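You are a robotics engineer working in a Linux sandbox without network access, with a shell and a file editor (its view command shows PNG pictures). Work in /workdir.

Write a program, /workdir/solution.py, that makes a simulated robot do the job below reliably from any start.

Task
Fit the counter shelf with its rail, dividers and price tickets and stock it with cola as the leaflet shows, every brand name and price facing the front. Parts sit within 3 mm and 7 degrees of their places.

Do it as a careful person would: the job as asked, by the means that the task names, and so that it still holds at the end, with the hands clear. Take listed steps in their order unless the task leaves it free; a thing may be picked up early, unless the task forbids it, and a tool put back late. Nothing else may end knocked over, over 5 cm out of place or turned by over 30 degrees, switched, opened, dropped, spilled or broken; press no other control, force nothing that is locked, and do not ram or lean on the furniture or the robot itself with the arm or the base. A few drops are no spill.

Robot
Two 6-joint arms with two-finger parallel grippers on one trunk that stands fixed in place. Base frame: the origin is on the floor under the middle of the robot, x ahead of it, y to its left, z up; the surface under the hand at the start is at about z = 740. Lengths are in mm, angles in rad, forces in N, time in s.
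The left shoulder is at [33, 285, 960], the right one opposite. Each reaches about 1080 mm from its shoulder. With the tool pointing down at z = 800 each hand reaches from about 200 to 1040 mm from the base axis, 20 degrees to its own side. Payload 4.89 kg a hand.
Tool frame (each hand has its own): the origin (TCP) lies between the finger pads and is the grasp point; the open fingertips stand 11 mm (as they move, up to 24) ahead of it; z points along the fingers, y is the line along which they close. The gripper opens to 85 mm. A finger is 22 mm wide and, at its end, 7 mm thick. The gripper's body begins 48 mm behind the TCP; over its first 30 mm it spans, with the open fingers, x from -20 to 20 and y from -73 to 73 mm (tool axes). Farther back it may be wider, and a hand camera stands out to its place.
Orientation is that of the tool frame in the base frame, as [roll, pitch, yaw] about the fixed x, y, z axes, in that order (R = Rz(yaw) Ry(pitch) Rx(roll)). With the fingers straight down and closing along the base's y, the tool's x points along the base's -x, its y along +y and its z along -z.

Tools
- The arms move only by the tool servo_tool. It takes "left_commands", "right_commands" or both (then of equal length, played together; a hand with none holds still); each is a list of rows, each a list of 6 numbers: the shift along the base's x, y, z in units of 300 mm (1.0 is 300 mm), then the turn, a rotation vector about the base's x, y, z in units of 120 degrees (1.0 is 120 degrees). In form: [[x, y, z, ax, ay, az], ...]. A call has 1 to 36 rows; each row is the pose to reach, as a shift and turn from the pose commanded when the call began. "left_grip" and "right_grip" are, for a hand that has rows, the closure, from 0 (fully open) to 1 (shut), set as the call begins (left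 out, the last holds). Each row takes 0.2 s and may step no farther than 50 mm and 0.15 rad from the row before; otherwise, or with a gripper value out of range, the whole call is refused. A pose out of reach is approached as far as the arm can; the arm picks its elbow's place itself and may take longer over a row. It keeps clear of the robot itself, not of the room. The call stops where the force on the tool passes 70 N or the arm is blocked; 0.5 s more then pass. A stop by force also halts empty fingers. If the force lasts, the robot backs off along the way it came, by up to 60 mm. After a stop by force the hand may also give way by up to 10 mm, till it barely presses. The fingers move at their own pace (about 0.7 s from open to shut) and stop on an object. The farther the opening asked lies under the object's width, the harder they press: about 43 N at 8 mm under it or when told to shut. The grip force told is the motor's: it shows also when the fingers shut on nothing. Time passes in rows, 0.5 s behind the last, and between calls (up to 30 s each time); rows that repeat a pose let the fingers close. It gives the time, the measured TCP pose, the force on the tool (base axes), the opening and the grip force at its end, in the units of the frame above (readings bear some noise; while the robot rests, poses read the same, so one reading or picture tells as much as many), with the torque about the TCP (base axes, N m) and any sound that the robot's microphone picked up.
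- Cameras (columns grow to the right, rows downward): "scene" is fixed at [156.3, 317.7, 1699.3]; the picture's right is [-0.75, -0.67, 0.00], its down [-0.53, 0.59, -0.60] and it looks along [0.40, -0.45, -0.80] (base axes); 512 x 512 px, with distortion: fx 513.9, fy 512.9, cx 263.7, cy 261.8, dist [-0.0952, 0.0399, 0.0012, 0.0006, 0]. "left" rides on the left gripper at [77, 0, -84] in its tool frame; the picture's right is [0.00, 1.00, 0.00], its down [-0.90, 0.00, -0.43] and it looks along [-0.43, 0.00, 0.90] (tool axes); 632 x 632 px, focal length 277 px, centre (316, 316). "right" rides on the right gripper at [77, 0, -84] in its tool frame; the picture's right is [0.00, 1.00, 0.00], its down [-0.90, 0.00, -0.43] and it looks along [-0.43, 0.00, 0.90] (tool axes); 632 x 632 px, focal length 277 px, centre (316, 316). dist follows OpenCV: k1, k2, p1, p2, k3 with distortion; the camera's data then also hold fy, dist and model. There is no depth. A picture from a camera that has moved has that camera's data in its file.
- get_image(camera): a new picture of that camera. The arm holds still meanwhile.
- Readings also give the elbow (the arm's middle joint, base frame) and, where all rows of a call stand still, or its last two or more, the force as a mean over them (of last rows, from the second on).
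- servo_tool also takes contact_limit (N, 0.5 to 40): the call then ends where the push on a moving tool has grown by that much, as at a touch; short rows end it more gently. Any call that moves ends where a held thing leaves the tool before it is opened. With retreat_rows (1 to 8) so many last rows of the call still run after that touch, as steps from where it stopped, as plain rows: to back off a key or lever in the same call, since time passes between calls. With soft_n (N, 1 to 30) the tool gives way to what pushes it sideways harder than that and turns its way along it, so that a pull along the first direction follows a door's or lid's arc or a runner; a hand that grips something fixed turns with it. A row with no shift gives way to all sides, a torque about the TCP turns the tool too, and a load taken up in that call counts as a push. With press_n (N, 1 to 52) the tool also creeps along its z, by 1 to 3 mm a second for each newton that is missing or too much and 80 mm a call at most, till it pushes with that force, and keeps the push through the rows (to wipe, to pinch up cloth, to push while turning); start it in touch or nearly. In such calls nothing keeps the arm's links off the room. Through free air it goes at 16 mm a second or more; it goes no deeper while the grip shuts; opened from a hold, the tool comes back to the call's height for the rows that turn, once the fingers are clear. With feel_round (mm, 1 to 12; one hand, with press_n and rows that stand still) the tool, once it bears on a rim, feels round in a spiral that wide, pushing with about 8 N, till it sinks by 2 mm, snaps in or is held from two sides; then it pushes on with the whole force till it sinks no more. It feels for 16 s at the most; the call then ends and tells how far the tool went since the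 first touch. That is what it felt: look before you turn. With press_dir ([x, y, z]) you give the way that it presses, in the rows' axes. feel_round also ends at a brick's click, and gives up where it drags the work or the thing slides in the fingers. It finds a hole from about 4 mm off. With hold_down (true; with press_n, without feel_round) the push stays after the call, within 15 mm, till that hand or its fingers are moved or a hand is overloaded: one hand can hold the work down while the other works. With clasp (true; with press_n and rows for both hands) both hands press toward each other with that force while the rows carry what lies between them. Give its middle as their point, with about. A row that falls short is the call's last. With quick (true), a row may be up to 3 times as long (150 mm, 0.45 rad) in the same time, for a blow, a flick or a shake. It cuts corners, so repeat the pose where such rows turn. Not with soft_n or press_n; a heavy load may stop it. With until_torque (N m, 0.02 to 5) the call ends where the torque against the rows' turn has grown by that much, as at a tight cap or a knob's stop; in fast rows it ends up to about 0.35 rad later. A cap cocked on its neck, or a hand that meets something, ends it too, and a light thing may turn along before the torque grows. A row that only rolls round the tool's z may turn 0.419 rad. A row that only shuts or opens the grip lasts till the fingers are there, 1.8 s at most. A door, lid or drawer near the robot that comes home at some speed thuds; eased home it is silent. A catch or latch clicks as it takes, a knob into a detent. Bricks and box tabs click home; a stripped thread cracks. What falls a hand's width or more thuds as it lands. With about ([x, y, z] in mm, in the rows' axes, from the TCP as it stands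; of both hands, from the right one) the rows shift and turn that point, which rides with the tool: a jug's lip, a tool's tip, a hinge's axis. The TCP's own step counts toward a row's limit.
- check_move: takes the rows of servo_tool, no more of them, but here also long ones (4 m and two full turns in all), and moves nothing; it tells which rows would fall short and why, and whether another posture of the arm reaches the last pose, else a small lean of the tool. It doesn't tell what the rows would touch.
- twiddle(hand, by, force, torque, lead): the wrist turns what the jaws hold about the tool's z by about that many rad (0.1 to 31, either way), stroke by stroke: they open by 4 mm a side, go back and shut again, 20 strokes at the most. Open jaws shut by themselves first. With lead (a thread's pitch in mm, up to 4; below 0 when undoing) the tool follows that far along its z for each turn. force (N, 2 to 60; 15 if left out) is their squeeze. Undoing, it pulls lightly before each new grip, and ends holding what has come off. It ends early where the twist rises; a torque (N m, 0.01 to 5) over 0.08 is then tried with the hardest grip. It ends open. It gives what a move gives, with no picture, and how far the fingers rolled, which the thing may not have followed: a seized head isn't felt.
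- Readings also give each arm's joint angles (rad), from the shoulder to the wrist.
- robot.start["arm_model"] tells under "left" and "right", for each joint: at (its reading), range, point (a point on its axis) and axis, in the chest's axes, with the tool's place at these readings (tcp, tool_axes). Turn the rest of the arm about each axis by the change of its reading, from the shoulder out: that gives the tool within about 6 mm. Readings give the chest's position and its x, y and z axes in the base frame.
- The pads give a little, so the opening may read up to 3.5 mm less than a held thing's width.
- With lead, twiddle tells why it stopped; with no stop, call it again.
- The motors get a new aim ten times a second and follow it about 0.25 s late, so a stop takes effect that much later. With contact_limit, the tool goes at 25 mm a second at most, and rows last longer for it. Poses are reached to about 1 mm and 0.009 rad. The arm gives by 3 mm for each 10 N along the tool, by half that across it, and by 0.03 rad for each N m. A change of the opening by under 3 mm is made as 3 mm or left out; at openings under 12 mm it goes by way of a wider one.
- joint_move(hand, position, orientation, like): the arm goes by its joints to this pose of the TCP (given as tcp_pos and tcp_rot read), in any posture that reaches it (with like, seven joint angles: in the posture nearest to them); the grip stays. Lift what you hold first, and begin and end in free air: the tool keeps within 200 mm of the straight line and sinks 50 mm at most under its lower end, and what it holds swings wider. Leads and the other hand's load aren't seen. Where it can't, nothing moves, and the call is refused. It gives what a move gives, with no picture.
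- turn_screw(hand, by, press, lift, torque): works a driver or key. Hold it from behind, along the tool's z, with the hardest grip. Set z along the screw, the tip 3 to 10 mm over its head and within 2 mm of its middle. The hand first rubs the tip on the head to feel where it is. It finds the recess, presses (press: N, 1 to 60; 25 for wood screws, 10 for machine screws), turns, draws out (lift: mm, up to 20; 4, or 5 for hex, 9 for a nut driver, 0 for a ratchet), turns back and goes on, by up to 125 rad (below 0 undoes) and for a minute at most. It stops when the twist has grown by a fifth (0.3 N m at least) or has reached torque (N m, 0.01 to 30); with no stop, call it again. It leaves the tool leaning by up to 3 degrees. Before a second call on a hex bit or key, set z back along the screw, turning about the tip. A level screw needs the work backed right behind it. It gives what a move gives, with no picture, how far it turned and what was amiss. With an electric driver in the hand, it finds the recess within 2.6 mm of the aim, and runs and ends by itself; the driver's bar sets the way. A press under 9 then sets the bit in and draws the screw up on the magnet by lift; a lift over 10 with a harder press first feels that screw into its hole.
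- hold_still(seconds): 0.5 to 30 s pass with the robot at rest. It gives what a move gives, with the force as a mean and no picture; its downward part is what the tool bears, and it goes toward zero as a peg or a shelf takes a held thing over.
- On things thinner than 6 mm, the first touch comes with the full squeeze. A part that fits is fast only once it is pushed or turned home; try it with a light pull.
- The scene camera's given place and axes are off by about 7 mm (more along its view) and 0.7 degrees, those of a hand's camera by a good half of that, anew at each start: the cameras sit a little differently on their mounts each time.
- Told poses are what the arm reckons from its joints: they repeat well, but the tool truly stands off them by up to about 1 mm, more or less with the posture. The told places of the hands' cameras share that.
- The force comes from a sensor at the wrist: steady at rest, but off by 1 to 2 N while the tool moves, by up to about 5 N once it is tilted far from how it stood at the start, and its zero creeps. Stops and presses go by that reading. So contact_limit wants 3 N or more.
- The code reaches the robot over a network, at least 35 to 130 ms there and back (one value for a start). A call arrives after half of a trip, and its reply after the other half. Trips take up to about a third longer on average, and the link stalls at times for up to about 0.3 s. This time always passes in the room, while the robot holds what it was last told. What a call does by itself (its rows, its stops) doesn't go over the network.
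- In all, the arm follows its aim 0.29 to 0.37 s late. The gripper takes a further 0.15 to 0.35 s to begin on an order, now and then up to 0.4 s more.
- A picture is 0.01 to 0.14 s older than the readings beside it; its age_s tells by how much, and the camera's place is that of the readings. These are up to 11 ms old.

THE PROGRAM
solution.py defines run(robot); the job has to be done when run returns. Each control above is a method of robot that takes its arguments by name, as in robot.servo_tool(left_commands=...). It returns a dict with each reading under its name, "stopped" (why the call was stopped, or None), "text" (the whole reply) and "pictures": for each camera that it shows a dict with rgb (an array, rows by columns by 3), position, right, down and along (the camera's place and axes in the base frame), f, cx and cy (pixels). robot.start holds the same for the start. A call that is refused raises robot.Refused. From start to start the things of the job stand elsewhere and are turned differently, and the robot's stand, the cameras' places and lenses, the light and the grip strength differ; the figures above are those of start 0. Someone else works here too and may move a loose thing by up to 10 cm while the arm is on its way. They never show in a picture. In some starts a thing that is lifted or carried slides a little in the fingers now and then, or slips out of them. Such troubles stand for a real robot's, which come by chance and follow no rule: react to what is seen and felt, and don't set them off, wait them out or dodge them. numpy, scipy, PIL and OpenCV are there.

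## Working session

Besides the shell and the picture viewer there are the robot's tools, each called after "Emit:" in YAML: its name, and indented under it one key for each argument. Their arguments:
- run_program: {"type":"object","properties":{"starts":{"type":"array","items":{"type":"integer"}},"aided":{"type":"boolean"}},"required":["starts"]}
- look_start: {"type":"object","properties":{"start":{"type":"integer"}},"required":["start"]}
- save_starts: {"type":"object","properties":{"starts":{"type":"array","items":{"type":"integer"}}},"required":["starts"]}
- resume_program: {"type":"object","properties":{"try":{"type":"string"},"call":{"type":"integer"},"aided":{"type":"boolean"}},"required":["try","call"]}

Start 0 reads:
clock: 0.0
left_tcp_pos: [565.6, 181.8, 1048.9]
left_tcp_rot: [-3.14, 0.0, -3.14]
left_contact_force: [0.0, 0.0, 0.0]
left_torque: [0.0, 0.0, 0.0]
left_grip_width: 85.2
left_grasp_force: 0.0
left_joint angles: [0.199, 0.143, 0.0, 1.658, 1.803, 1.569, 0.199]
left_elbow: [118.0, 400.8, 1381.0]
right_tcp_pos: [692.8, -356.3, 1056.5]
right_tcp_rot: [3.141, 0.0, -3.14]
right_contact_force: [0.0, 0.0, 0.0]
right_torque: [0.0, 0.0, 0.0]
right_grip_width: 85.2
right_grasp_force: 0.1
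right_joint angles: [-0.113, 0.323, 0.0, 1.414, 1.737, 1.571, -0.113]
right_elbow: [194.9, -427.8, 1363.0]
chest position: [-0.2, 0.0, 960.0]
chest axes: [[1.0, 0.0004, 0.0], [-0.0004, 1.0, 0.0], [0.0, 0.0, 1.0]]
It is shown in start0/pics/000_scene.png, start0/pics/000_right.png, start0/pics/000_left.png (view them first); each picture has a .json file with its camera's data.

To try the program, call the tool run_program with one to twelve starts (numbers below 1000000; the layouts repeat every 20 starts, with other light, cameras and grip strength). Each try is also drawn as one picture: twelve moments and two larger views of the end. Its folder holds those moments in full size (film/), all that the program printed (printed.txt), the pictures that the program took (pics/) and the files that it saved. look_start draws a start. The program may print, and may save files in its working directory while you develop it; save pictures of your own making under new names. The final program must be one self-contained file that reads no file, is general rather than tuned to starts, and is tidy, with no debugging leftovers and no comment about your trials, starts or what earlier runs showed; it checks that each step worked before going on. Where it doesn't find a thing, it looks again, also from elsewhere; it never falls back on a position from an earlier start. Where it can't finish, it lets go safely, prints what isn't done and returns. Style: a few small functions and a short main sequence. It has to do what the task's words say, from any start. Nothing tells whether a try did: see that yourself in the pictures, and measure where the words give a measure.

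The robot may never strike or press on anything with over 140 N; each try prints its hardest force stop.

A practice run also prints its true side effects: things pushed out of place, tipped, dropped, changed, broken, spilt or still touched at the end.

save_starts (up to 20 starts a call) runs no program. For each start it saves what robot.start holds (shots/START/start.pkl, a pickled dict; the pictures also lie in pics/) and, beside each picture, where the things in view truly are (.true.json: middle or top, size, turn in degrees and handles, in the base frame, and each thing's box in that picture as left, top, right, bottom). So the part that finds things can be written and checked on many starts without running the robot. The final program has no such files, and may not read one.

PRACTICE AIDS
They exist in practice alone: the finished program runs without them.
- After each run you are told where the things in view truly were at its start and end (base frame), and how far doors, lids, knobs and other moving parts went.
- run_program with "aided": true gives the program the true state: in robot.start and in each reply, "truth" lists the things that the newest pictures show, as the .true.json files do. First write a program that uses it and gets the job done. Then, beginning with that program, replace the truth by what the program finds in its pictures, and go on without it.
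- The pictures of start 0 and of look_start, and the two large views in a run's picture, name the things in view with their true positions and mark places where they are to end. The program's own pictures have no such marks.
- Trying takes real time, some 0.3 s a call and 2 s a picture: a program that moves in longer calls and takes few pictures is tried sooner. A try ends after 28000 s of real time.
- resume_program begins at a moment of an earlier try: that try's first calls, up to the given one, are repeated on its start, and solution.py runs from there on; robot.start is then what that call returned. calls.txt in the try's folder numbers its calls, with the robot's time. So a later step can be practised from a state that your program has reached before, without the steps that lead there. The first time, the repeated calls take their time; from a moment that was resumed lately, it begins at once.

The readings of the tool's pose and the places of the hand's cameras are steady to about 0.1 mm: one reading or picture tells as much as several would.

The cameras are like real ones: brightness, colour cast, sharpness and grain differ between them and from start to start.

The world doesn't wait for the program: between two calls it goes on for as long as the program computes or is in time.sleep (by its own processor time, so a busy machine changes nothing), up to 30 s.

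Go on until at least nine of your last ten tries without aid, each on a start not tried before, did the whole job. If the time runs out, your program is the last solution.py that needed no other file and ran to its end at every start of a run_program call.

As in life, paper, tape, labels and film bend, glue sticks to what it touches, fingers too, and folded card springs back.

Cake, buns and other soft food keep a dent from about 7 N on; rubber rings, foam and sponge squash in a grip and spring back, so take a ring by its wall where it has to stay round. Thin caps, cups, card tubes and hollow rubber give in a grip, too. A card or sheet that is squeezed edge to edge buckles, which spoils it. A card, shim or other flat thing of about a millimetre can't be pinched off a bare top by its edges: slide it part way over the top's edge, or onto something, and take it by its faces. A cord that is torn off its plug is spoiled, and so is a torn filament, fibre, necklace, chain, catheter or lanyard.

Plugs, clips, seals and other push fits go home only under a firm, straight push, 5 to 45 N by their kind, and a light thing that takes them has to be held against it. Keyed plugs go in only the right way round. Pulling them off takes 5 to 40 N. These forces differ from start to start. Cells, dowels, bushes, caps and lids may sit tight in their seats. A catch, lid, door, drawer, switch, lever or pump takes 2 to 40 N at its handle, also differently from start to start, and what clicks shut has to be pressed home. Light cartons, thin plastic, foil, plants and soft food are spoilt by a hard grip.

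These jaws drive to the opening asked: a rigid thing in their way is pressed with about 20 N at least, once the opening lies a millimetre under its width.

```bash
cd /workdir; ls -laR . | head -50; cat start0/pics/*.json; nproc; free -g; python3 -c "import cv2, scipy, numpy, PIL; print(cv2.__version__, scipy.__version__, numpy.__version__, PIL.__version__)"; pip list 2>/dev/null
```

```text
.:
total 16
drwxr-xr-x  4 agent agent 4096 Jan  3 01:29 .
drwxr-xr-x 22 root  root  4096 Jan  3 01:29 ..
drwxr-xr-x  2 agent agent 4096 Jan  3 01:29 pics
drwxr-xr-x  3 agent agent 4096 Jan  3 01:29 start0

./pics:
total 8
drwxr-xr-x 2 agent agent 4096 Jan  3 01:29 .
drwxr-xr-x 4 agent agent 4096 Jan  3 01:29 ..

./start0:
total 12
drwxr-xr-x 3 agent agent 4096 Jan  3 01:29 .
drwxr-xr-x 4 agent agent 4096 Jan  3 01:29 ..
drwxr-xr-x 2 agent agent 4096 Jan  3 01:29 pics

./start0/pics:
total 1548
drwxr-xr-x 2 agent agent   4096 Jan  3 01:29 .
drwxr-xr-x 3 agent agent   4096 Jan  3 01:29 ..
-rw-r--r-- 1 agent agent    192 Jan  1  1970 000_left.json
-rw-r--r-- 1 agent agent 594549 Jan  1  1970 000_left.png
-rw-r--r-- 1 agent agent    193 Jan  1  1970 000_right.json
-rw-r--r-- 1 agent agent 562844 Jan  1  1970 000_right.png
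-rw-r--r-- 1 agent agent    274 Jan  1  1970 000_scene.json
-rw-r--r-- 1 agent agent 400743 Jan  1  1970 000_scene.png
{"position": [487.4, 182.2, 1133.5], "right": [-0.0002, 1.0, -0.002], "down": [0.902, 0.0011, 0.4318], "along": [0.4318, -0.0017, -0.902], "f": 277.2, "cx": 316.0, "cy": 316.0, "age_s": 0.043}{"position": [616.0, -355.4, 1140.3], "right": [-0.0, 1.0, -0.0003], "down": [0.9018, 0.0001, 0.4321], "along": [0.4321, -0.0002, -0.9018], "f": 277.2, "cx": 316.0, "cy": 316.0, "age_s": 0.039}{"position": [156.3, 317.7, 1699.3], "right": [-0.7457, -0.6662, 0.0], "down": [-0.5306, 0.594, -0.6046], "along": [0.4028, -0.4509, -0.7965], "f": 513.9, "cx": 263.7, "cy": 261.8, "fy": 512.9, "dist": [-0.0952, 0.0399, 0.0012, 0.0006, 0], "model": "radial", "age_s": 0.055}2
               total        used        free      shared  buff/cache   available
Mem:               3           0           3           0           0           3
Swap:              0           0           0
4.12.0 1.16.1 2.3.5 12.3.0
```

View /workdir/start0/pics/000_scene.png

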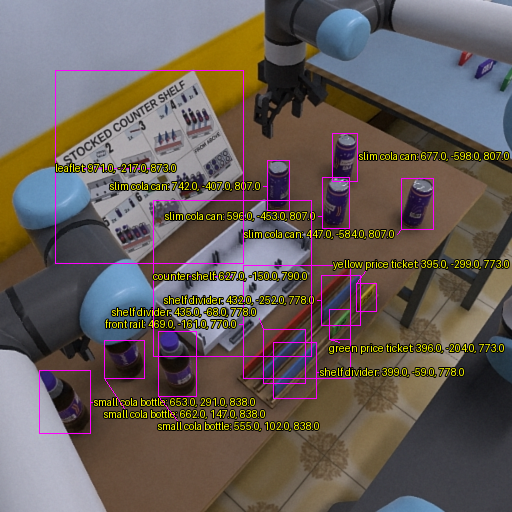

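View /workdir/start0/pics/000_right.png

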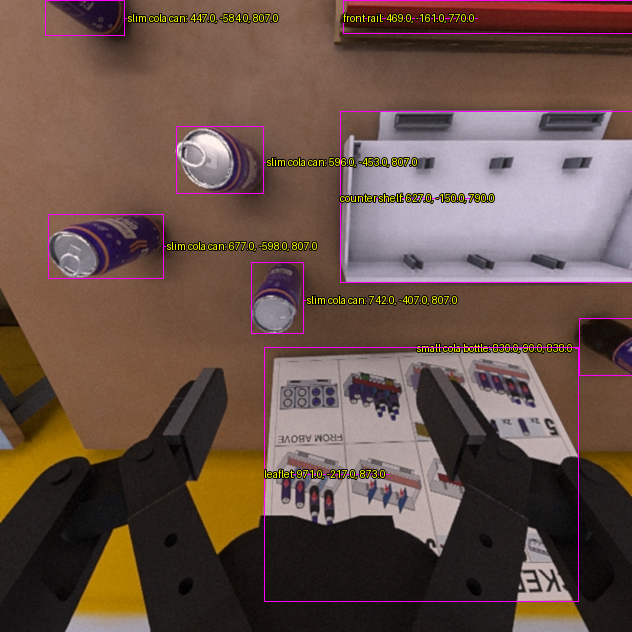

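View /workdir/start0/pics/000_left.png

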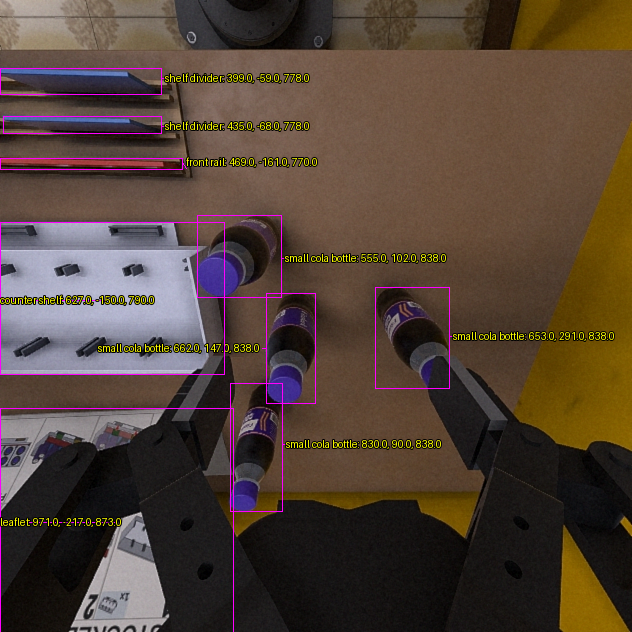

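Emit:
save_starts:
  starts: [0,1,2,3,4,5,6,7,8,9,10,11,12,13,14,15,16,17,18,19]

```text
shots/0: start.pkl, pics/000_scene.true.json, pics/000_right.true.json, pics/000_left.true.json
shots/1: start.pkl, pics/000_scene.true.json, pics/000_right.true.json, pics/000_left.true.json
shots/2: start.pkl, pics/000_scene.true.json, pics/000_right.true.json, pics/000_left.true.json
shots/3: start.pkl, pics/000_scene.true.json, pics/000_right.true.json, pics/000_left.true.json
shots/4: start.pkl, pics/000_scene.true.json, pics/000_right.true.json, pics/000_left.true.json
shots/5: start.pkl, pics/000_scene.true.json, pics/000_right.true.json, pics/000_left.true.json
shots/6: start.pkl, pics/000_scene.true.json, pics/000_right.true.json, pics/000_left.true.json
shots/7: start.pkl, pics/000_scene.true.json, pics/000_right.true.json, pics/000_left.true.json
shots/8: start.pkl, pics/000_scene.true.json, pics/000_right.true.json, pics/000_left.true.json
shots/9: start.pkl, pics/000_scene.true.json, pics/000_right.true.json, pics/000_left.true.json
shots/10: start.pkl, pics/000_scene.true.json, pics/000_right.true.json, pics/000_left.true.json
shots/11: start.pkl, pics/000_scene.true.json, pics/000_right.true.json, pics/000_left.true.json
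shots/12: start.pkl, pics/000_scene.true.json, pics/000_right.true.json, pics/000_left.true.json
shots/13: start.pkl, pics/000_scene.true.json, pics/000_right.true.json, pics/000_left.true.json
shots/14: start.pkl, pics/000_scene.true.json, pics/000_right.true.json, pics/000_left.true.json
shots/15: start.pkl, pics/000_scene.true.json, pics/000_right.true.json, pics/000_left.true.json
shots/16: start.pkl, pics/000_scene.true.json, pics/000_right.true.json, pics/000_left.true.json
shots/17: start.pkl, pics/000_scene.true.json, pics/000_right.true.json, pics/000_left.true.json
shots/18: start.pkl, pics/000_scene.true.json, pics/000_right.true.json, pics/000_left.true.json
shots/19: start.pkl, pics/000_scene.true.json, pics/000_right.true.json, pics/000_left.true.json
```

```bash
cd /workdir; ls shots/0 shots/0/pics; cat shots/0/pics/000_scene.true.json; echo; python3 -c "
import pickle
s=pickle.load(open('shots/0/start.pkl','rb'))
for k,v in s.items():
    if k=='pictures':
        for c,p in v.items(): print(c,{kk:(vv.shape if kk=='rgb' else vv) for kk,vv in p.items()})
    else: print(k,v)
"
```

```text
shots/0:
pics
start.pkl

shots/0/pics:
000_left.json
000_left.png
000_left.true.json
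000_right.json
000_right.png
000_right.true.json
000_scene.json
000_scene.png
000_scene.true.json
{"time_s": 0.0, "things": [{"name": "front rail", "centre": [469.0, -161.0, 770.0], "size": [342.0, 5.0, 45.0], "yaw": -91.0, "tilt": 0, "foot_top_z": [748.0, 793.0], "box": [243, 265, 350, 378]}, {"name": "shelf divider", "centre": [435.0, -68.0, 778.0], "size": [123.0, 4.0, 60.0], "yaw": -91.0, "tilt": 0, "foot_top_z": [748.0, 808.0], "box": [263, 329, 305, 383]}, {"name": "shelf divider", "centre": [432.0, -252.0, 778.0], "size": [123.0, 4.0, 60.0], "yaw": -91.0, "tilt": 0, "foot_top_z": [748.0, 808.0], "box": [321, 275, 360, 325]}, {"name": "shelf divider", "centre": [399.0, -59.0, 778.0], "size": [123.0, 4.0, 60.0], "yaw": -91.0, "tilt": 0, "foot_top_z": [748.0, 808.0], "box": [273, 342, 316, 398]}, {"name": "yellow price ticket", "centre": [395.0, -299.0, 773.0], "size": [56.0, 5.0, 50.0], "yaw": -91.0, "tilt": 0, "foot_top_z": [748.0, 798.0], "box": [356, 283, 376, 311]}, {"name": "green price ticket", "centre": [396.0, -204.0, 773.0], "size": [56.0, 5.0, 50.0], "yaw": -91.0, "tilt": 0, "foot_top_z": [748.0, 798.0], "box": [329, 309, 350, 339]}, {"name": "small cola bottle", "centre": [830.0, 90.0, 838.0], "size": [55.0, 55.0, 196.0], "yaw": -47.0, "tilt": 0, "foot_top_z": [740.0, 936.0]}, {"name": "small cola bottle", "centre": [653.0, 291.0, 838.0], "size": [55.0, 55.0, 196.0], "yaw": -5.0, "tilt": 0, "foot_top_z": [740.0, 936.0], "box": [39, 370, 90, 433]}, {"name": "small cola bottle", "centre": [662.0, 147.0, 838.0], "size": [55.0, 55.0, 196.0], "yaw": 72.0, "tilt": 0, "foot_top_z": [740.0, 936.0], "box": [104, 340, 144, 378]}, {"name": "small cola bottle", "centre": [555.0, 102.0, 838.0], "size": [55.0, 55.0, 196.0], "yaw": 8.0, "tilt": 0, "foot_top_z": [740.0,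 936.0], "box": [158, 331, 196, 396]}, {"name": "slim cola can", "centre": [596.0, -453.0, 807.0], "size": [53.0, 53.0, 134.0], "yaw": 164.0, "tilt": 0, "foot_top_z": [740.0, 874.0], "box": [322, 177, 349, 228]}, {"name": "slim cola can", "centre": [677.0, -598.0, 807.0], "size": [53.0, 53.0, 134.0], "yaw": -122.0, "tilt": 0, "foot_top_z": [740.0, 874.0], "box": [332, 133, 357, 181]}, {"name": "slim cola can", "centre": [742.0, -407.0, 807.0], "size": [53.0, 53.0, 134.0], "yaw": 18.0, "tilt": 0, "foot_top_z": [740.0, 874.0], "box": [267, 160, 289, 210]}, {"name": "slim cola can", "centre": [447.0, -584.0, 807.0], "size": [53.0, 53.0, 134.0], "yaw": -39.0, "tilt": 0, "foot_top_z": [740.0, 874.0], "box": [401, 178, 433, 229]}, {"name": "counter shelf", "centre": [627.0, -150.0, 790.0], "size": [352.0, 178.0, 100.0], "yaw": -90.0, "tilt": 0, "foot_top_z": [740.0, 840.0], "box": [153, 200, 311, 356]}, {"name": "leaflet", "centre": [971.0, -217.0, 873.0], "size": [420.0, 193.0, 265.0], "yaw": -87.0, "tilt": 0, "foot_top_z": [740.0, 1005.0], "box": [55, 70, 243, 263]}]}
stopped None
text clock: 0.0
left_tcp_pos: [565.6, 181.8, 1048.9]
left_tcp_rot: [-3.14, 0.0, -3.14]
left_contact_force: [0.0, 0.0, 0.0]
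left_torque: [0.0, 0.0, 0.0]
left_grip_width: 85.2
left_grasp_force: 0.0
left_joint angles: [0.199, 0.143, 0.0, 1.658, 1.803, 1.569, 0.199]
left_elbow: [118.0, 400.8, 1381.0]
right_tcp_pos: [692.8, -356.3, 1056.5]
right_tcp_rot: [3.141, 0.0, -3.14]
right_contact_force: [0.0, 0.0, 0.0]
right_torque: [0.0, 0.0, 0.0]
right_grip_width: 85.2
right_grasp_force: 0.1
right_joint angles: [-0.113, 0.323, 0.0, 1.414, 1.737, 1.571, -0.113]
right_elbow: [194.9, -427.8, 1363.0]
chest position: [-0.2, 0.0, 960.0]
chest axes: [[1.0, 0.0004, 0.0], [-0.0004, 1.0, 0.0], [0.0, 0.0, 1.0]]
clock 0.0
left_tcp_pos [565.6, 181.8, 1048.9]
left_tcp_rot [-3.14, 0.0, -3.14]
left_contact_force [0.0, 0.0, 0.0]
left_torque [0.0, 0.0, 0.0]
left_grip_width 85.2
left_grasp_force 0.0
left_joint angles [0.199, 0.143, 0.0, 1.658, 1.803, 1.569, 0.199]
left_elbow [118.0, 400.8, 1381.0]
right_tcp_pos [692.8, -356.3, 1056.5]
right_tcp_rot [3.141, 0.0, -3.14]
right_contact_force [0.0, 0.0, 0.0]
right_torque [0.0, 0.0, 0.0]
right_grip_width 85.2
right_grasp_force 0.1
right_joint angles [-0.113, 0.323, 0.0, 1.414, 1.737, 1.571, -0.113]
right_elbow [194.9, -427.8, 1363.0]
chest position [-0.2, 0.0, 960.0]
chest axes [[1.0, 0.0004, 0.0], [-0.0004, 1.0, 0.0], [0.0, 0.0, 1.0]]
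scene {'position': array([ 156.3,  317.7, 1699.3]), 'right': array([-0.7457, -0.6662,  0.    ]), 'down': array([-0.5306,  0.594 , -0.6046]), 'along': array([ 0.4028, -0.4509, -0.7965]), 'f': 513.9, 'cx': 263.7, 'cy': 261.8, 'fy': 512.9, 'dist': array([-0.0952,  0.0399,  0.0012,  0.0006,  0.    ]), 'model': 'radial', 'age_s': 0.055, 'rgb': (512, 512, 3)}
right {'position': array([ 616. , -355.4, 1140.3]), 'right': array([-0.e+00,  1.e+00, -3.e-04]), 'down': array([9.018e-01, 1.000e-04, 4.321e-01]), 'along': array([ 4.321e-01, -2.000e-04, -9.018e-01]), 'f': 277.2, 'cx': 316.0, 'cy': 316.0, 'age_s': 0.039, 'rgb': (632, 632, 3)}
left {'position': array([ 487.4,  182.2, 1133.5]), 'right': array([-2.e-04,  1.e+00, -2.e-03]), 'down': array([0.902 , 0.0011, 0.4318]), 'along': array([ 0.4318, -0.0017, -0.902 ]), 'f': 277.2, 'cx': 316.0, 'cy': 316.0, 'age_s': 0.043, 'rgb': (632, 632, 3)}
arm_model {'left': {'at': [0.19827, 0.14382, 0.0, 1.65806, 1.80275, 1.56992, 0.19914], 'range': [[-2.96706, 2.96706], [-1.65806, 1.95477], [0.0, 0.0], [0.03491, 2.86234], [-1.15192, 4.76475], [-2.96706, 2.96706], [-3.05433, 3.05433]], 'point': [[60.0, 420.0, 0.0], [32.8, 284.7, 0.0], [32.8, 284.7, 0.0], [118.3, 401.1, 420.6], [492.4, 326.0, 330.8], [467.4, 201.4, 330.8], [565.5, 181.6, 230.9]], 'axis': [[0.0, 0.0, -1.0], [0.197, 0.9804, 0.0], [0.0, 0.0, 0.0], [0.197, 0.9804, 0.0], [-0.197, -0.9804, 0.0], [0.9804, -0.197, 0.0009], [-0.0007, 0.001, 1.0]], 'slides': [False, False, False, False, False, False, False], 'tcp': [565.6, 181.5, 88.9], 'tool_axes': [[-1.0, -0.0009, -0.0007], [-0.0009, 1.0, -0.001], [0.0007, -0.001, -1.0]]}, 'right': {'at': [-0.11292, 0.32271, 0.0, 1.41372, 1.73713, 1.57027, -0.11345], 'range': [[-2.96706, 2.96706], [-1.65806, 1.95477], [0.0, 0.0], [0.03491, 2.86234], [-1.15192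, 4.76475], [-2.96706, 2.96706], [-3.05433, 3.05433]], 'point': [[60.0, -420.0, 0.0], [75.6, -282.9, 0.0], [75.6, -282.9, 0.0], [194.7, -428.2, 403.1], [578.9, -471.8, 338.4], [593.2, -345.6, 338.4], [692.6, -356.9, 238.5]], 'axis': [[0.0, 0.0, 1.0], [0.1128, 0.9936, 0.0], [0.0, 0.0, 0.0], [0.1128, 0.9936, 0.0], [-0.1128, -0.9936, 0.0], [-0.9936, 0.1128, -0.0008], [0.0008, 0.0004, -1.0]], 'slides': [False, False, False, False, False, False, False], 'tcp': [692.8, -356.8, 96.5], 'tool_axes': [[-1.0, -0.0005, -0.0008], [-0.0005, 1.0, 0.0004], [0.0008, 0.0004, -1.0]]}}
```

```bash
cd /workdir; python3 -c "
import json,pickle,numpy as np,cv2
ims=[]
for s in range(20):
    st=pickle.load(open(f'shots/{s}/start.pkl','rb'))
    seen={}
    for c in ['scene','left','right']:
        for t in json.load(open(f'shots/{s}/pics/000_{c}.true.json'))['things']:
            seen[(t['name'],tuple(t['centre']))]=t
    print('---',s,st['left_tcp_pos'],st['right_tcp_pos'],st['left_tcp_rot'],st['pictures']['scene']['position'],st['chest position'])
    for k,t in sorted(seen.items()):
        print('  ',t['name'],t['centre'],t['size'],t['yaw'])
    ims.append(st['pictures']['scene']['rgb'])
for k in range(0,20,6):
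    g=ims[k:k+6]
    while len(g)<6: g.append(ims[0]*0)
    cv2.imwrite(f'pics/m{k}.png',np.vstack([np.hstack(g[:3]),np.hstack(g[3:])])[:,:,::-1])
" > all.txt; head -110 all.txt
```

```text
--- 0 [565.6, 181.8, 1048.9] [692.8, -356.3, 1056.5] [-3.14, 0.0, -3.14] [ 156.3  317.7 1699.3] [-0.2, 0.0, 960.0]
   counter shelf [627.0, -150.0, 790.0] [352.0, 178.0, 100.0] -90.0
   front rail [469.0, -161.0, 770.0] [342.0, 5.0, 45.0] -91.0
   green price ticket [396.0, -204.0, 773.0] [56.0, 5.0, 50.0] -91.0
   leaflet [971.0, -217.0, 873.0] [420.0, 193.0, 265.0] -87.0
   shelf divider [399.0, -59.0, 778.0] [123.0, 4.0, 60.0] -91.0
   shelf divider [432.0, -252.0, 778.0] [123.0, 4.0, 60.0] -91.0
   shelf divider [435.0, -68.0, 778.0] [123.0, 4.0, 60.0] -91.0
   slim cola can [447.0, -584.0, 807.0] [53.0, 53.0, 134.0] -39.0
   slim cola can [596.0, -453.0, 807.0] [53.0, 53.0, 134.0] 164.0
   slim cola can [677.0, -598.0, 807.0] [53.0, 53.0, 134.0] -122.0
   slim cola can [742.0, -407.0, 807.0] [53.0, 53.0, 134.0] 18.0
   small cola bottle [555.0, 102.0, 838.0] [55.0, 55.0, 196.0] 8.0
   small cola bottle [653.0, 291.0, 838.0] [55.0, 55.0, 196.0] -5.0
   small cola bottle [662.0, 147.0, 838.0] [55.0, 55.0, 196.0] 72.0
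   small cola bottle [830.0, 90.0, 838.0] [55.0, 55.0, 196.0] -47.0
   yellow price ticket [395.0, -299.0, 773.0] [56.0, 5.0, 50.0] -91.0
--- 1 [635.7, 327.0, 1025.5] [554.0, -85.1, 1024.3] [3.141, 0.0, 3.141] [   90.2 -1094.   1547.1] [-0.1, -0.1, 959.9]
   counter shelf [527.0, 0.0, 790.0] [352.0, 178.0, 100.0] -90.0
   front rail [376.0, 28.0, 770.0] [342.0, 5.0, 45.0] -92.0
   green price ticket [302.0, -14.0, 773.0] [56.0, 5.0, 50.0] -92.0
   shelf divider [308.0, 131.0, 778.0] [123.0, 4.0, 60.0] -92.0
   shelf divider [337.0, -62.0, 778.0] [123.0, 4.0, 60.0] -92.0
   shelf divider [344.0, 122.0, 778.0] [123.0, 4.0, 60.0] -92.0
   slim cola can [340.0, -280.0, 807.0] [53.0, 53.0, 134.0] 17.0
   slim cola can [485.0, -419.0, 807.0] [53.0, 53.0, 134.0] -102.0
   slim cola can [614.0, -279.0, 807.0] [53.0, 53.0, 134.0] 41.0
   slim cola can [639.0, -394.0, 807.0] [53.0, 53.0, 134.0] 44.0
   slotted block [340.0, 30.0, 750.0] [360.0, 96.0, 20.0] -92.0
   small cola bottle [519.0, 263.0, 838.0] [55.0, 55.0, 196.0] -75.0
   small cola bottle [602.0, 386.0, 838.0] [55.0, 55.0, 196.0] 4.0
   small cola bottle [682.0, 313.0, 838.0] [55.0, 55.0, 196.0] 76.0
   small cola bottle [694.0, 151.0, 838.0] [55.0, 55.0, 196.0] 142.0
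   yellow price ticket [299.0, -109.0, 773.0] [56.0, 5.0, 50.0] -92.0
--- 2 [638.8, 280.4, 1094.7] [579.9, -323.2, 1039.3] [-3.141, 0.0, -3.14] [ 316.6   52.9 1823.4] [-0.1, -0.1, 959.8]
   counter shelf [677.0, -100.0, 790.0] [352.0, 178.0, 100.0] -90.0
   front rail [542.0, -44.0, 770.0] [342.0, 5.0, 45.0] -84.0
   green price ticket [475.0, -96.0, 773.0] [56.0, 5.0, 50.0] -84.0
   shelf divider [460.0, 48.0, 778.0] [123.0, 4.0, 60.0] -84.0
   shelf divider [497.0, 44.0, 778.0] [123.0, 4.0, 60.0] -84.0
   shelf divider [516.0, -139.0, 778.0] [123.0, 4.0, 60.0] -84.0
   slim cola can [508.0, -427.0, 807.0] [53.0, 53.0, 134.0] 111.0
   slim cola can [636.0, -495.0, 807.0] [53.0, 53.0, 134.0] 162.0
   slim cola can [660.0, -361.0, 807.0] [53.0, 53.0, 134.0] -70.0
   slim cola can [873.0, -285.0, 807.0] [53.0, 53.0, 134.0] 47.0
   slotted block [506.0, -48.0, 750.0] [360.0, 96.0, 20.0] -84.0
   small cola bottle [546.0, 185.0, 838.0] [55.0, 55.0, 196.0] -178.0
   small cola bottle [639.0, 268.0, 838.0] [55.0, 55.0, 196.0] 93.0
   small cola bottle [765.0, 340.0, 838.0] [55.0, 55.0, 196.0] 100.0
   small cola bottle [873.0, 123.0, 838.0] [55.0, 55.0, 196.0] 47.0
   yellow price ticket [485.0, -191.0, 773.0] [56.0, 5.0, 50.0] -84.0
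--- 3 [631.2, 296.3, 1047.0] [553.1, -215.9, 1084.2] [3.141, 0.0, -3.141] [ 280.4  658.6 2006.9] [0.1, -0.0, 960.0]
   counter shelf [677.0, -50.0, 790.0] [352.0, 178.0, 100.0] -90.0
   front rail [539.0, -160.0, 770.0] [342.0, 5.0, 45.0] -86.0
   green price ticket [470.0, -210.0, 773.0] [56.0, 5.0, 50.0] -86.0
   shelf divider [460.0, -65.0, 778.0] [123.0, 4.0, 60.0] -86.0
   shelf divider [497.0, -70.0, 778.0] [123.0, 4.0, 60.0] -86.0
   shelf divider [510.0, -254.0, 778.0] [123.0, 4.0, 60.0] -86.0
   slim cola can [523.0, -402.0, 807.0] [53.0, 53.0, 134.0] 136.0
   slim cola can [730.0, -291.0, 807.0] [53.0, 53.0, 134.0] -109.0
   slim cola can [777.0, -476.0, 807.0] [53.0, 53.0, 134.0] 162.0
   slim cola can [842.0, -252.0, 807.0] [53.0, 53.0, 134.0] -122.0
   slotted block [503.0, -162.0, 750.0] [360.0, 96.0, 20.0] -86.0
   small cola bottle [565.0, 388.0, 838.0] [55.0, 55.0, 196.0] 89.0
   small cola bottle [832.0, 240.0, 838.0] [55.0, 55.0, 196.0] -39.0
   small cola bottle [846.0, 364.0, 838.0] [55.0, 55.0, 196.0] -3.0
   small cola bottle [874.0, 142.0, 838.0] [55.0, 55.0, 196.0] 135.0
   yellow price ticket [477.0, -304.0, 773.0] [56.0, 5.0, 50.0] -86.0
--- 4 [509.2, 356.7, 1002.3] [532.2, -176.0, 1010.9] [3.142, 0.0, 3.142] [  73.5 -641.4 1872.9] [-0.1, -0.0, 960.1]
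   counter shelf [727.0, 50.0, 790.0] [352.0, 178.0, 100.0] -90.0
   front rail [574.0, 62.0, 770.0] [342.0, 5.0, 45.0] -89.0
   green price ticket [503.0, 16.0, 773.0] [56.0, 5.0, 50.0] -89.0
   shelf divider [501.0, 161.0, 778.0] [123.0, 4.0, 60.0] -89.0
   shelf divider [537.0, 153.0, 778.0] [123.0, 4.0, 60.0] -89.0
   shelf divider [540.0, -31.0, 778.0] [123.0, 4.0, 60.0] -89.0
   slim cola can [525.0, -210.0, 807.0] [53.0, 53.0, 134.0] -51.0
   slim cola can [783.0, -306.0, 807.0] [53.0, 53.0, 134.0] -172.0
   slim cola can [886.0, 27.0, 807.0] [53.0, 53.0, 134.0] -121.0
   slim cola can [907.0, -299.0, 807.0] [53.0, 53.0, 134.0] 88.0
   slotted block [538.0, 61.0, 750.0] [360.0, 96.0, 20.0] -89.0
   small cola bottle [620.0, 432.0, 838.0] [55.0, 55.0, 196.0] -2.0
   small cola bottle [631.0, 313.0, 838.0] [55.0, 55.0, 196.0] 155.0
   small cola bottle [762.0, 299.0, 838.0] [55.0, 55.0, 196.0] 29.0
   small cola bottle [881.0, 338.0, 838.0] [55.0, 55.0, 196.0] 179.0
   yellow price ticket [505.0, -79.0, 773.0] [56.0, 5.0, 50.0] -89.0
--- 5 [667.7, 260.4, 1046.7] [659.4, -300.2, 1076.0] [-3.141, -0.002, -3.142] [  92.9 -798.9 1537.9] [-0.0, 0.0, 959.9]
   counter shelf [527.0, -50.0, 790.0] [352.0, 178.0, 100.0] -90.0
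   front rail [398.0, 7.0, 770.0] [342.0, 5.0, 45.0] -88.0
   green price ticket [328.0, -41.0, 773.0] [56.0, 5.0, 50.0] -88.0
   leaflet [879.0, -83.0, 873.0] [420.0, 193.0, 265.0] -88.0
   shelf divider [322.0, 103.0, 778.0] [123.0, 4.0, 60.0] -88.0
   shelf divider [358.0, 97.0, 778.0] [123.0, 4.0, 60.0] -88.0
   shelf divider [366.0, -87.0, 778.0] [123.0, 4.0, 60.0] -88.0
   slim cola can [330.0, -248.0, 807.0] [53.0, 53.0, 134.0] -129.0
   slim cola can [476.0, -426.0, 807.0] [53.0, 53.0, 134.0] -25.0
   slim cola can [598.0, -313.0, 807.0] [53.0, 53.0, 134.0] 88.0
   slim cola can [681.0, -521.0, 807.0] [53.0, 53.0, 134.0] 87.0
   small cola bottle [411.0, 344.0, 838.0] [55.0, 55.0, 196.0] 43.0
   small cola bottle [516.0, 279.0, 838.0] [55.0, 55.0, 196.0] 109.0
   small cola bottle [710.0, 43.0, 838.0] [55.0, 55.0, 196.0] -44.0
   small cola bottle [716.0, -71.0, 838.0] [55.0, 55.0, 196.0] 115.0
   yellow price ticket [332.0, -136.0, 773.0] [56.0, 5.0, 50.0] -88.0
--- 6 [689.6, 386.3, 998.1] [535.4, -165.9, 1058.0] [-3.14, 0.0, -3.138] [ 481.   -34.9 1892.6] [-0.1, -0.1, 960.0]
   counter shelf [727.0, 0.0, 790.0] [352.0, 178.0, 100.0] -90.0
   front rail [588.0, -49.0, 770.0] [342.0, 5.0, 45.0] -83.0
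   green price ticket [522.0, -103.0, 773.0] [56.0, 5.0, 50.0] -83.0
   shelf divider [503.0, 41.0, 778.0] [123.0, 4.0, 60.0] -83.0
   shelf divider [540.0, 38.0, 778.0] [123.0, 4.0, 60.0] -83.0
   shelf divider [564.0, -145.0, 778.0] [123.0, 4.0, 60.0] -83.0
   slim cola can [602.0, -314.0, 807.0] [53.0, 53.0, 134.0] -112.0
```

View /workdir/pics/m0.png

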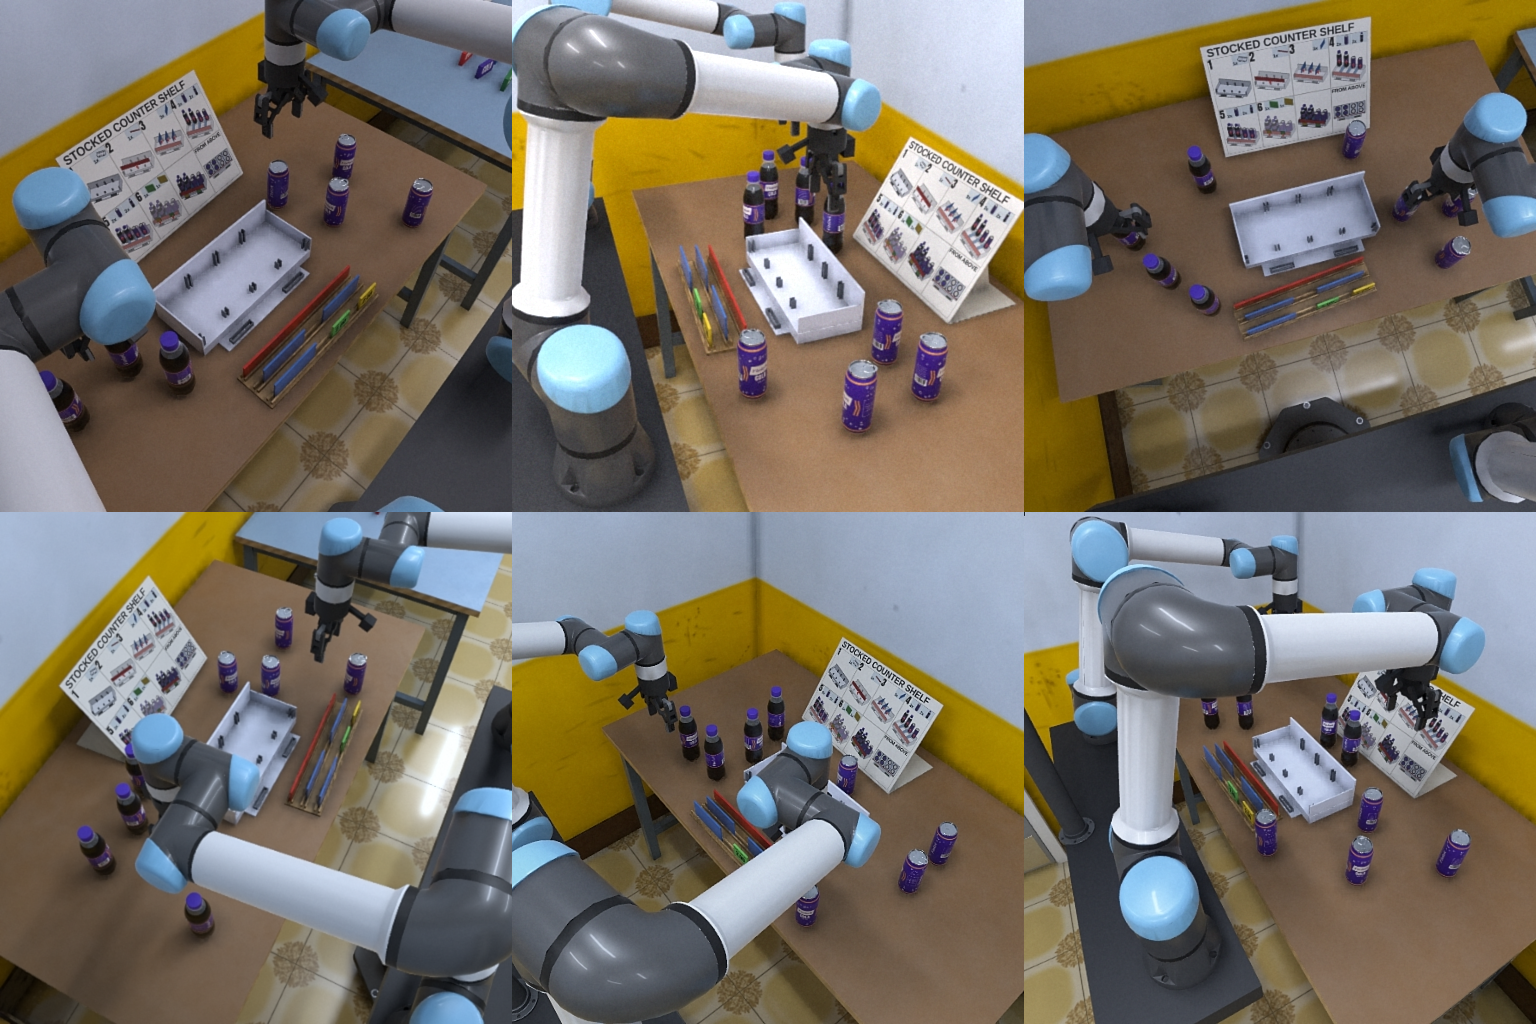

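```bash
cd /workdir; python3 -c "
import json,pickle,numpy as np,cv2
for s in range(20):
    st=pickle.load(open(f'shots/{s}/start.pkl','rb'))
    seen={}
    for c in ['scene','left','right']:
        for t in json.load(open(f'shots/{s}/pics/000_{c}.true.json'))['things']:
            seen[(t['name'],tuple(t['centre']))]=t
    o=f'{s}: '
    for n in ['counter shelf','front rail','leaflet','green','yellow','slim','small']:
        o+=n[:5]+' '
        for k,t in sorted(seen.items()):
            if t['name'].startswith(n): o+='(%d,%d,%d)'%(t['centre'][0],t['centre'][1],t['yaw']) if n not in ('slim','small') else '(%d,%d)'%(t['centre'][0],t['centre'][1])
        o+=' '
    print(o)
    other=set(k[0] for k in seen)-{'counter shelf','front rail','leaflet','green price ticket','yellow price ticket','slim cola can','small cola bottle','shelf divider','slotted block'}
    if other: print(other)
"; grep -e '---' all.txt | cut -c1-70
```

```text
0: count (627,-150,-90) front (469,-161,-91) leafl (971,-217,-87) green (396,-204,-91) yello (395,-299,-91) slim (447,-584)(596,-453)(677,-598)(742,-407) small (555,102)(653,291)(662,147)(830,90) 
1: count (527,0,-90) front (376,28,-92) leafl  green (302,-14,-92) yello (299,-109,-92) slim (340,-280)(485,-419)(614,-279)(639,-394) small (519,263)(602,386)(682,313)(694,151) 
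2: count (677,-100,-90) front (542,-44,-84) leafl  green (475,-96,-84) yello (485,-191,-84) slim (508,-427)(636,-495)(660,-361)(873,-285) small (546,185)(639,268)(765,340)(873,123) 
3: count (677,-50,-90) front (539,-160,-86) leafl  green (470,-210,-86) yello (477,-304,-86) slim (523,-402)(730,-291)(777,-476)(842,-252) small (565,388)(832,240)(846,364)(874,142) 
4: count (727,50,-90) front (574,62,-89) leafl  green (503,16,-89) yello (505,-79,-89) slim (525,-210)(783,-306)(886,27)(907,-299) small (620,432)(631,313)(762,299)(881,338) 
5: count (527,-50,-90) front (398,7,-88) leafl (879,-83,-88) green (328,-41,-88) yello (332,-136,-88) slim (330,-248)(476,-426)(598,-313)(681,-521) small (411,344)(516,279)(710,43)(716,-71) 
6: count (727,0,-90) front (588,-49,-83) leafl  green (522,-103,-83) yello (534,-197,-83) slim (602,-314)(655,-426)(771,-246)(809,-373) small (655,344)(729,251)(880,260)(885,408) 
7: count (577,-50,-90) front (428,-45,-85) leafl (912,-61,-94) green (360,-96,-85) yello (368,-191,-85) slim (422,-314)(475,-429)(558,-333)(577,-539) small (407,286)(416,186)(592,184)(710,292) 
8: count (677,50,-90) front (536,50,-90) leafl  green (464,5,-90) yello (464,-90,-90) slim (479,-309)(588,-225)(715,-342)(808,-181) small (519,317)(593,516)(653,364)(828,-43) 
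9: count (627,-100,-90) front (469,-103,-91) leafl  green (396,-147,-91) yello (395,-242,-91) slim (672,-520)(675,-339)(772,-277)(861,-336) small (421,135)(501,255)(770,45)(800,130) 
10: count (677,0,-90) front (514,-15,-91) leafl  green (441,-59,-91) yello (440,-154,-91) slim (488,-317)(575,-318)(719,-490)(722,-261) small (441,255)(566,340)(838,195)(892,325) 
11: count (677,0,-90) front (546,-51,-91) leafl  green (473,-95,-91) yello (472,-190,-91) slim (537,-336)(709,-344)(783,-424)(786,-239) small (662,260)(806,256)(842,76)(860,446) 
12: count (577,0,-90) front (436,-54,-83) leafl (932,-111,-85) green (370,-107,-83) yello (382,-202,-83) slim (430,-347)(537,-280)(558,-363)(694,-329) small (365,281)(529,241)(574,355)(739,268) 
13: count (577,0,-90) front (436,-5,-93) leafl (919,-49,-96) green (362,-46,-93) yello (357,-141,-93) slim (410,-343)(412,-235)(592,-269)(722,-294) small (427,269)(553,420)(640,385)(732,185) 
14: count (577,-100,-90) front (419,-42,-92) leafl  green (346,-84,-92) yello (343,-179,-92) slim (448,-516)(466,-396)(629,-365)(774,-346) small (532,222)(648,187)(663,305)(753,39) 
15: count (627,50,-90) front (486,94,-82) leafl  green (421,40,-82) yello (434,-54,-82) slim (453,-352)(637,-195)(752,-188)(777,-78) small (440,421)(659,502)(777,310)(795,134) 
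16: count (727,0,-90) front (594,-15,-87) leafl  green (525,-63,-87) yello (530,-158,-87) slim (580,-375)(653,-281)(720,-371)(843,-296) small (583,259)(689,242)(797,408)(941,206) 
17: count (677,-100,-90) front (538,-119,-90) leafl  green (466,-164,-90) yello (466,-259,-90) slim (517,-474)(639,-440)(771,-406)(840,-122) small (506,166)(710,239)(716,366)(902,162) 
18: count (677,0,-90) front (527,2,-89) leafl  green (456,-44,-89) yello (457,-139,-89) slim (571,-362)(616,-258)(824,-238)(853,-112) small (550,290)(665,431)(843,210)(843,330) 
19: count (577,50,-90) front (448,49,-89) leafl  green (377,2,-89) yello (379,-93,-89) slim (406,-264)(424,-375)(456,-185)(559,-333) small (499,402)(622,526)(649,350)(772,236) 
--- 0 [565.6, 181.8, 1048.9] [692.8, -356.3, 1056.5] [-3.14, 0.0, -3.1
--- 1 [635.7, 327.0, 1025.5] [554.0, -85.1, 1024.3] [3.141, 0.0, 3.141
--- 2 [638.8, 280.4, 1094.7] [579.9, -323.2, 1039.3] [-3.141, 0.0, -3.
--- 3 [631.2, 296.3, 1047.0] [553.1, -215.9, 1084.2] [3.141, 0.0, -3.1
--- 4 [509.2, 356.7, 1002.3] [532.2, -176.0, 1010.9] [3.142, 0.0, 3.14
--- 5 [667.7, 260.4, 1046.7] [659.4, -300.2, 1076.0] [-3.141, -0.002, 
--- 6 [689.6, 386.3, 998.1] [535.4, -165.9, 1058.0] [-3.14, 0.0, -3.13
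--- 7 [623.0, 332.4, 1013.8] [630.1, -230.8, 1055.2] [-3.142, 0.0, 3.1
--- 8 [512.7, 357.3, 1006.1] [558.7, -41.6, 1076.1] [3.142, 0.0, -3.14
--- 9 [577.7, 172.3, 1045.6] [537.9, -320.8, 1013.4] [-3.141, -0.002, 
--- 10 [659.6, 298.7, 1062.4] [513.9, -224.1, 1081.2] [3.142, 0.0, 3.1
--- 11 [589.6, 286.6, 1076.5] [593.8, -178.7, 1091.3] [3.141, 0.0, -3.
--- 12 [683.9, 319.7, 1053.7] [652.7, -282.3, 1054.1] [-3.141, 0.0, -3
--- 13 [548.7, 256.4, 1065.4] [662.0, -142.7, 1017.4] [-3.141, 0.0, -3
--- 14 [647.0, 181.3, 1069.2] [581.4, -239.3, 1071.2] [-3.141, 0.0, -3
--- 15 [569.7, 329.0, 1004.6] [550.8, -102.8, 1010.8] [-3.141, 0.0, 3.
--- 16 [566.7, 317.6, 1075.5] [563.8, -183.6, 1030.1] [3.142, 0.0, 3.1
--- 17 [523.4, 199.7, 1093.0] [554.9, -253.1, 1086.8] [-3.141, -0.001,
--- 18 [614.2, 388.8, 1032.5] [624.4, -191.5, 1050.4] [-3.142, 0.0, 3.
--- 19 [602.6, 503.3, 1087.7] [557.8, -52.8, 1098.2] [-3.142, 0.002, -
```

View /workdir/pics/m6.png

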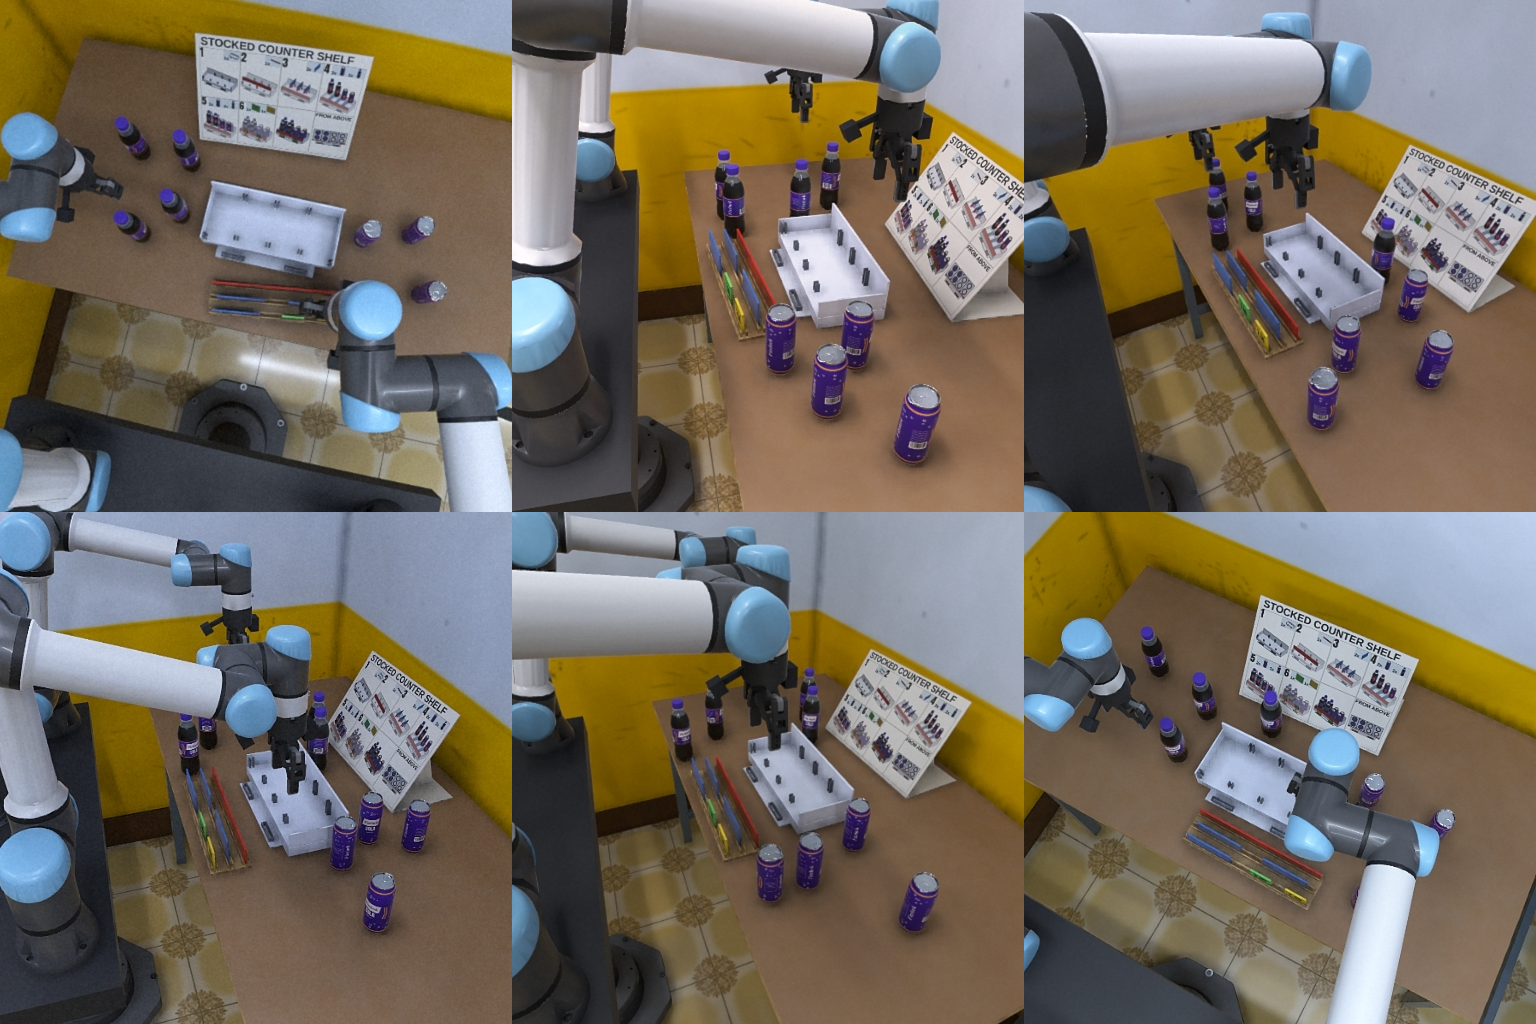

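Emit:
look_start:
  start: 2

```text
clock: 0.0
left_tcp_pos: [638.8, 280.4, 1094.7]
left_tcp_rot: [-3.141, 0.0, -3.14]
left_contact_force: [0.0, 0.0, 0.0]
left_torque: [0.0, 0.0, 0.0]
left_grip_width: 85.2
left_grasp_force: 0.0
left_joint angles: [0.01, 0.213, 0.0, 1.456, 1.669, 1.571, 0.01]
left_elbow: [150.0, 412.0, 1375.0]
right_tcp_pos: [579.9, -323.2, 1039.3]
right_tcp_rot: [-3.142, 0.0, -3.142]
right_contact_force: [0.0, 0.0, 0.0]
right_torque: [0.0, 0.0, 0.0]
right_grip_width: 85.2
right_grasp_force: 0.1
right_joint angles: [-0.073, 0.077, 0.0, 1.758, 1.836, 1.571, -0.072]
right_elbow: [93.9, -415.0, 1384.0]
chest position: [-0.1, -0.1, 959.8]
chest axes: [[1.0, 0.0004, 0.0], [-0.0004, 1.0, 0.0], [0.0, 0.0, 1.0]]
pictures: runs/002_start2/pics/000_scene.png, runs/002_start2/pics/000_right.png, runs/002_start2/pics/000_left.png
```

```bash
cd /workdir; mkdir -p dev; cat > dev/base.py <<'EOF'
import numpy as np, cv2, pickle
from scipy.spatial.transform import Rotation as Rot
def Rz(a): return Rot.from_euler('z',a,degrees=True).as_matrix()
def Ry(a): return Rot.from_euler('y',a,degrees=True).as_matrix()
def Rx(a): return Rot.from_euler('x',a,degrees=True).as_matrix()
DOWN=np.diag([-1.,1,-1])
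class Arm:
    def __init__(s,robot,name):
        s.r=robot; s.n=name; s.sync(robot.start)
    def sync(s,rep):
        s.p=np.array(rep[s.n+'_tcp_pos'],float); s.R=Rot.from_euler('xyz',rep[s.n+'_tcp_rot']).as_matrix(); s.last=rep
    def go(s,p,R=None,grip=None,step=45,hold=0,**kw):
        p=np.array(p,float); R=s.R if R is None else R
        d=p-s.p; w=Rot.from_matrix(R@s.R.T).as_rotvec()
        n=int(max(1,np.ceil(np.linalg.norm(d)/step),np.ceil(np.linalg.norm(w)/0.14)))
        rows=[list(d*k/n/300)+list(w*k/n/(2*np.pi/3)) for k in range(1,n+1)]
        rows+= [rows[-1]]*hold
        a={s.n+'_commands':[[float(v) for v in r] for r in rows]}
        if grip is not None: a[s.n+'_grip']=grip
        rep=s.r.servo_tool(**a,**kw)
        s.last=rep
        if rep['stopped']: print('STOP',rep['stopped']); s.sync(rep)
        else: s.p,s.R=p,R
        print(s.n,'to',p.round(1),'got',rep[s.n+'_tcp_pos'],rep[s.n+'_tcp_rot'],'F',rep[s.n+'_contact_force'],'w',rep[s.n+'_grip_width'],'t',rep['clock'],list(rep['pictures']))
        return rep
    def cam_at(s,cp,R):
        return s.go(np.array(cp)-R@np.array([77,0,-84.]),R)
    def snap(s,tag):
        rep=s.r.get_image(camera=s.n)
        pic=rep['pictures'][s.n]
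        pickle.dump(dict(pic=pic,p=s.p,R=s.R,truth=rep.get('truth')),open(tag+'.pkl','wb'))
        cv2.imwrite(tag+'.png',pic['rgb'][:,:,::-1])
        return rep
EOF
cat dev/base.py > solution.py; cat >> solution.py <<'EOF'
def run(robot):
    print(robot.start.get('truth'))
    L=Arm(robot,'left'); R=Arm(robot,'right')
    L.go([500,350,1100])
    R.go([650,-217,1100])
    R.go([780,-217,1080],Ry(-20)@DOWN)
    print(R.last['text'])
    R.snap('leaf_all')
    # leaflet: bottom x~875, top x~1010
    for i,y in enumerate([-350,-260,-170,-80]):
        R.cam_at([800,y,1050],Ry(-5)@DOWN); R.snap(f'leaf{i}')
    R.go([700,-150,1050],DOWN)
    R.cam_at([627,-150,1050],Ry(25.5)@DOWN); R.snap('shelf_top')
    R.cam_at([627,-150,950],Ry(25.5)@DOWN); R.snap('shelf_top2')
    R.cam_at([520,-240,930],DOWN); R.snap('shelf_r')
    R.cam_at([520,-150,930],DOWN); R.snap('shelf_m')
    R.cam_at([520,-70,930],DOWN); R.snap('shelf_l')
    R.cam_at([430,-160,1000],Ry(25.5)@DOWN); R.snap('rack_top')
    R.cam_at([320,-250,930],DOWN); R.snap('rack_r')
    R.cam_at([320,-100,930],DOWN); R.snap('rack_l')
    R.cam_at([290,-250,880],Ry(-20)@DOWN); R.snap('rack_r2')
EOF
```

```text
(no output)
```

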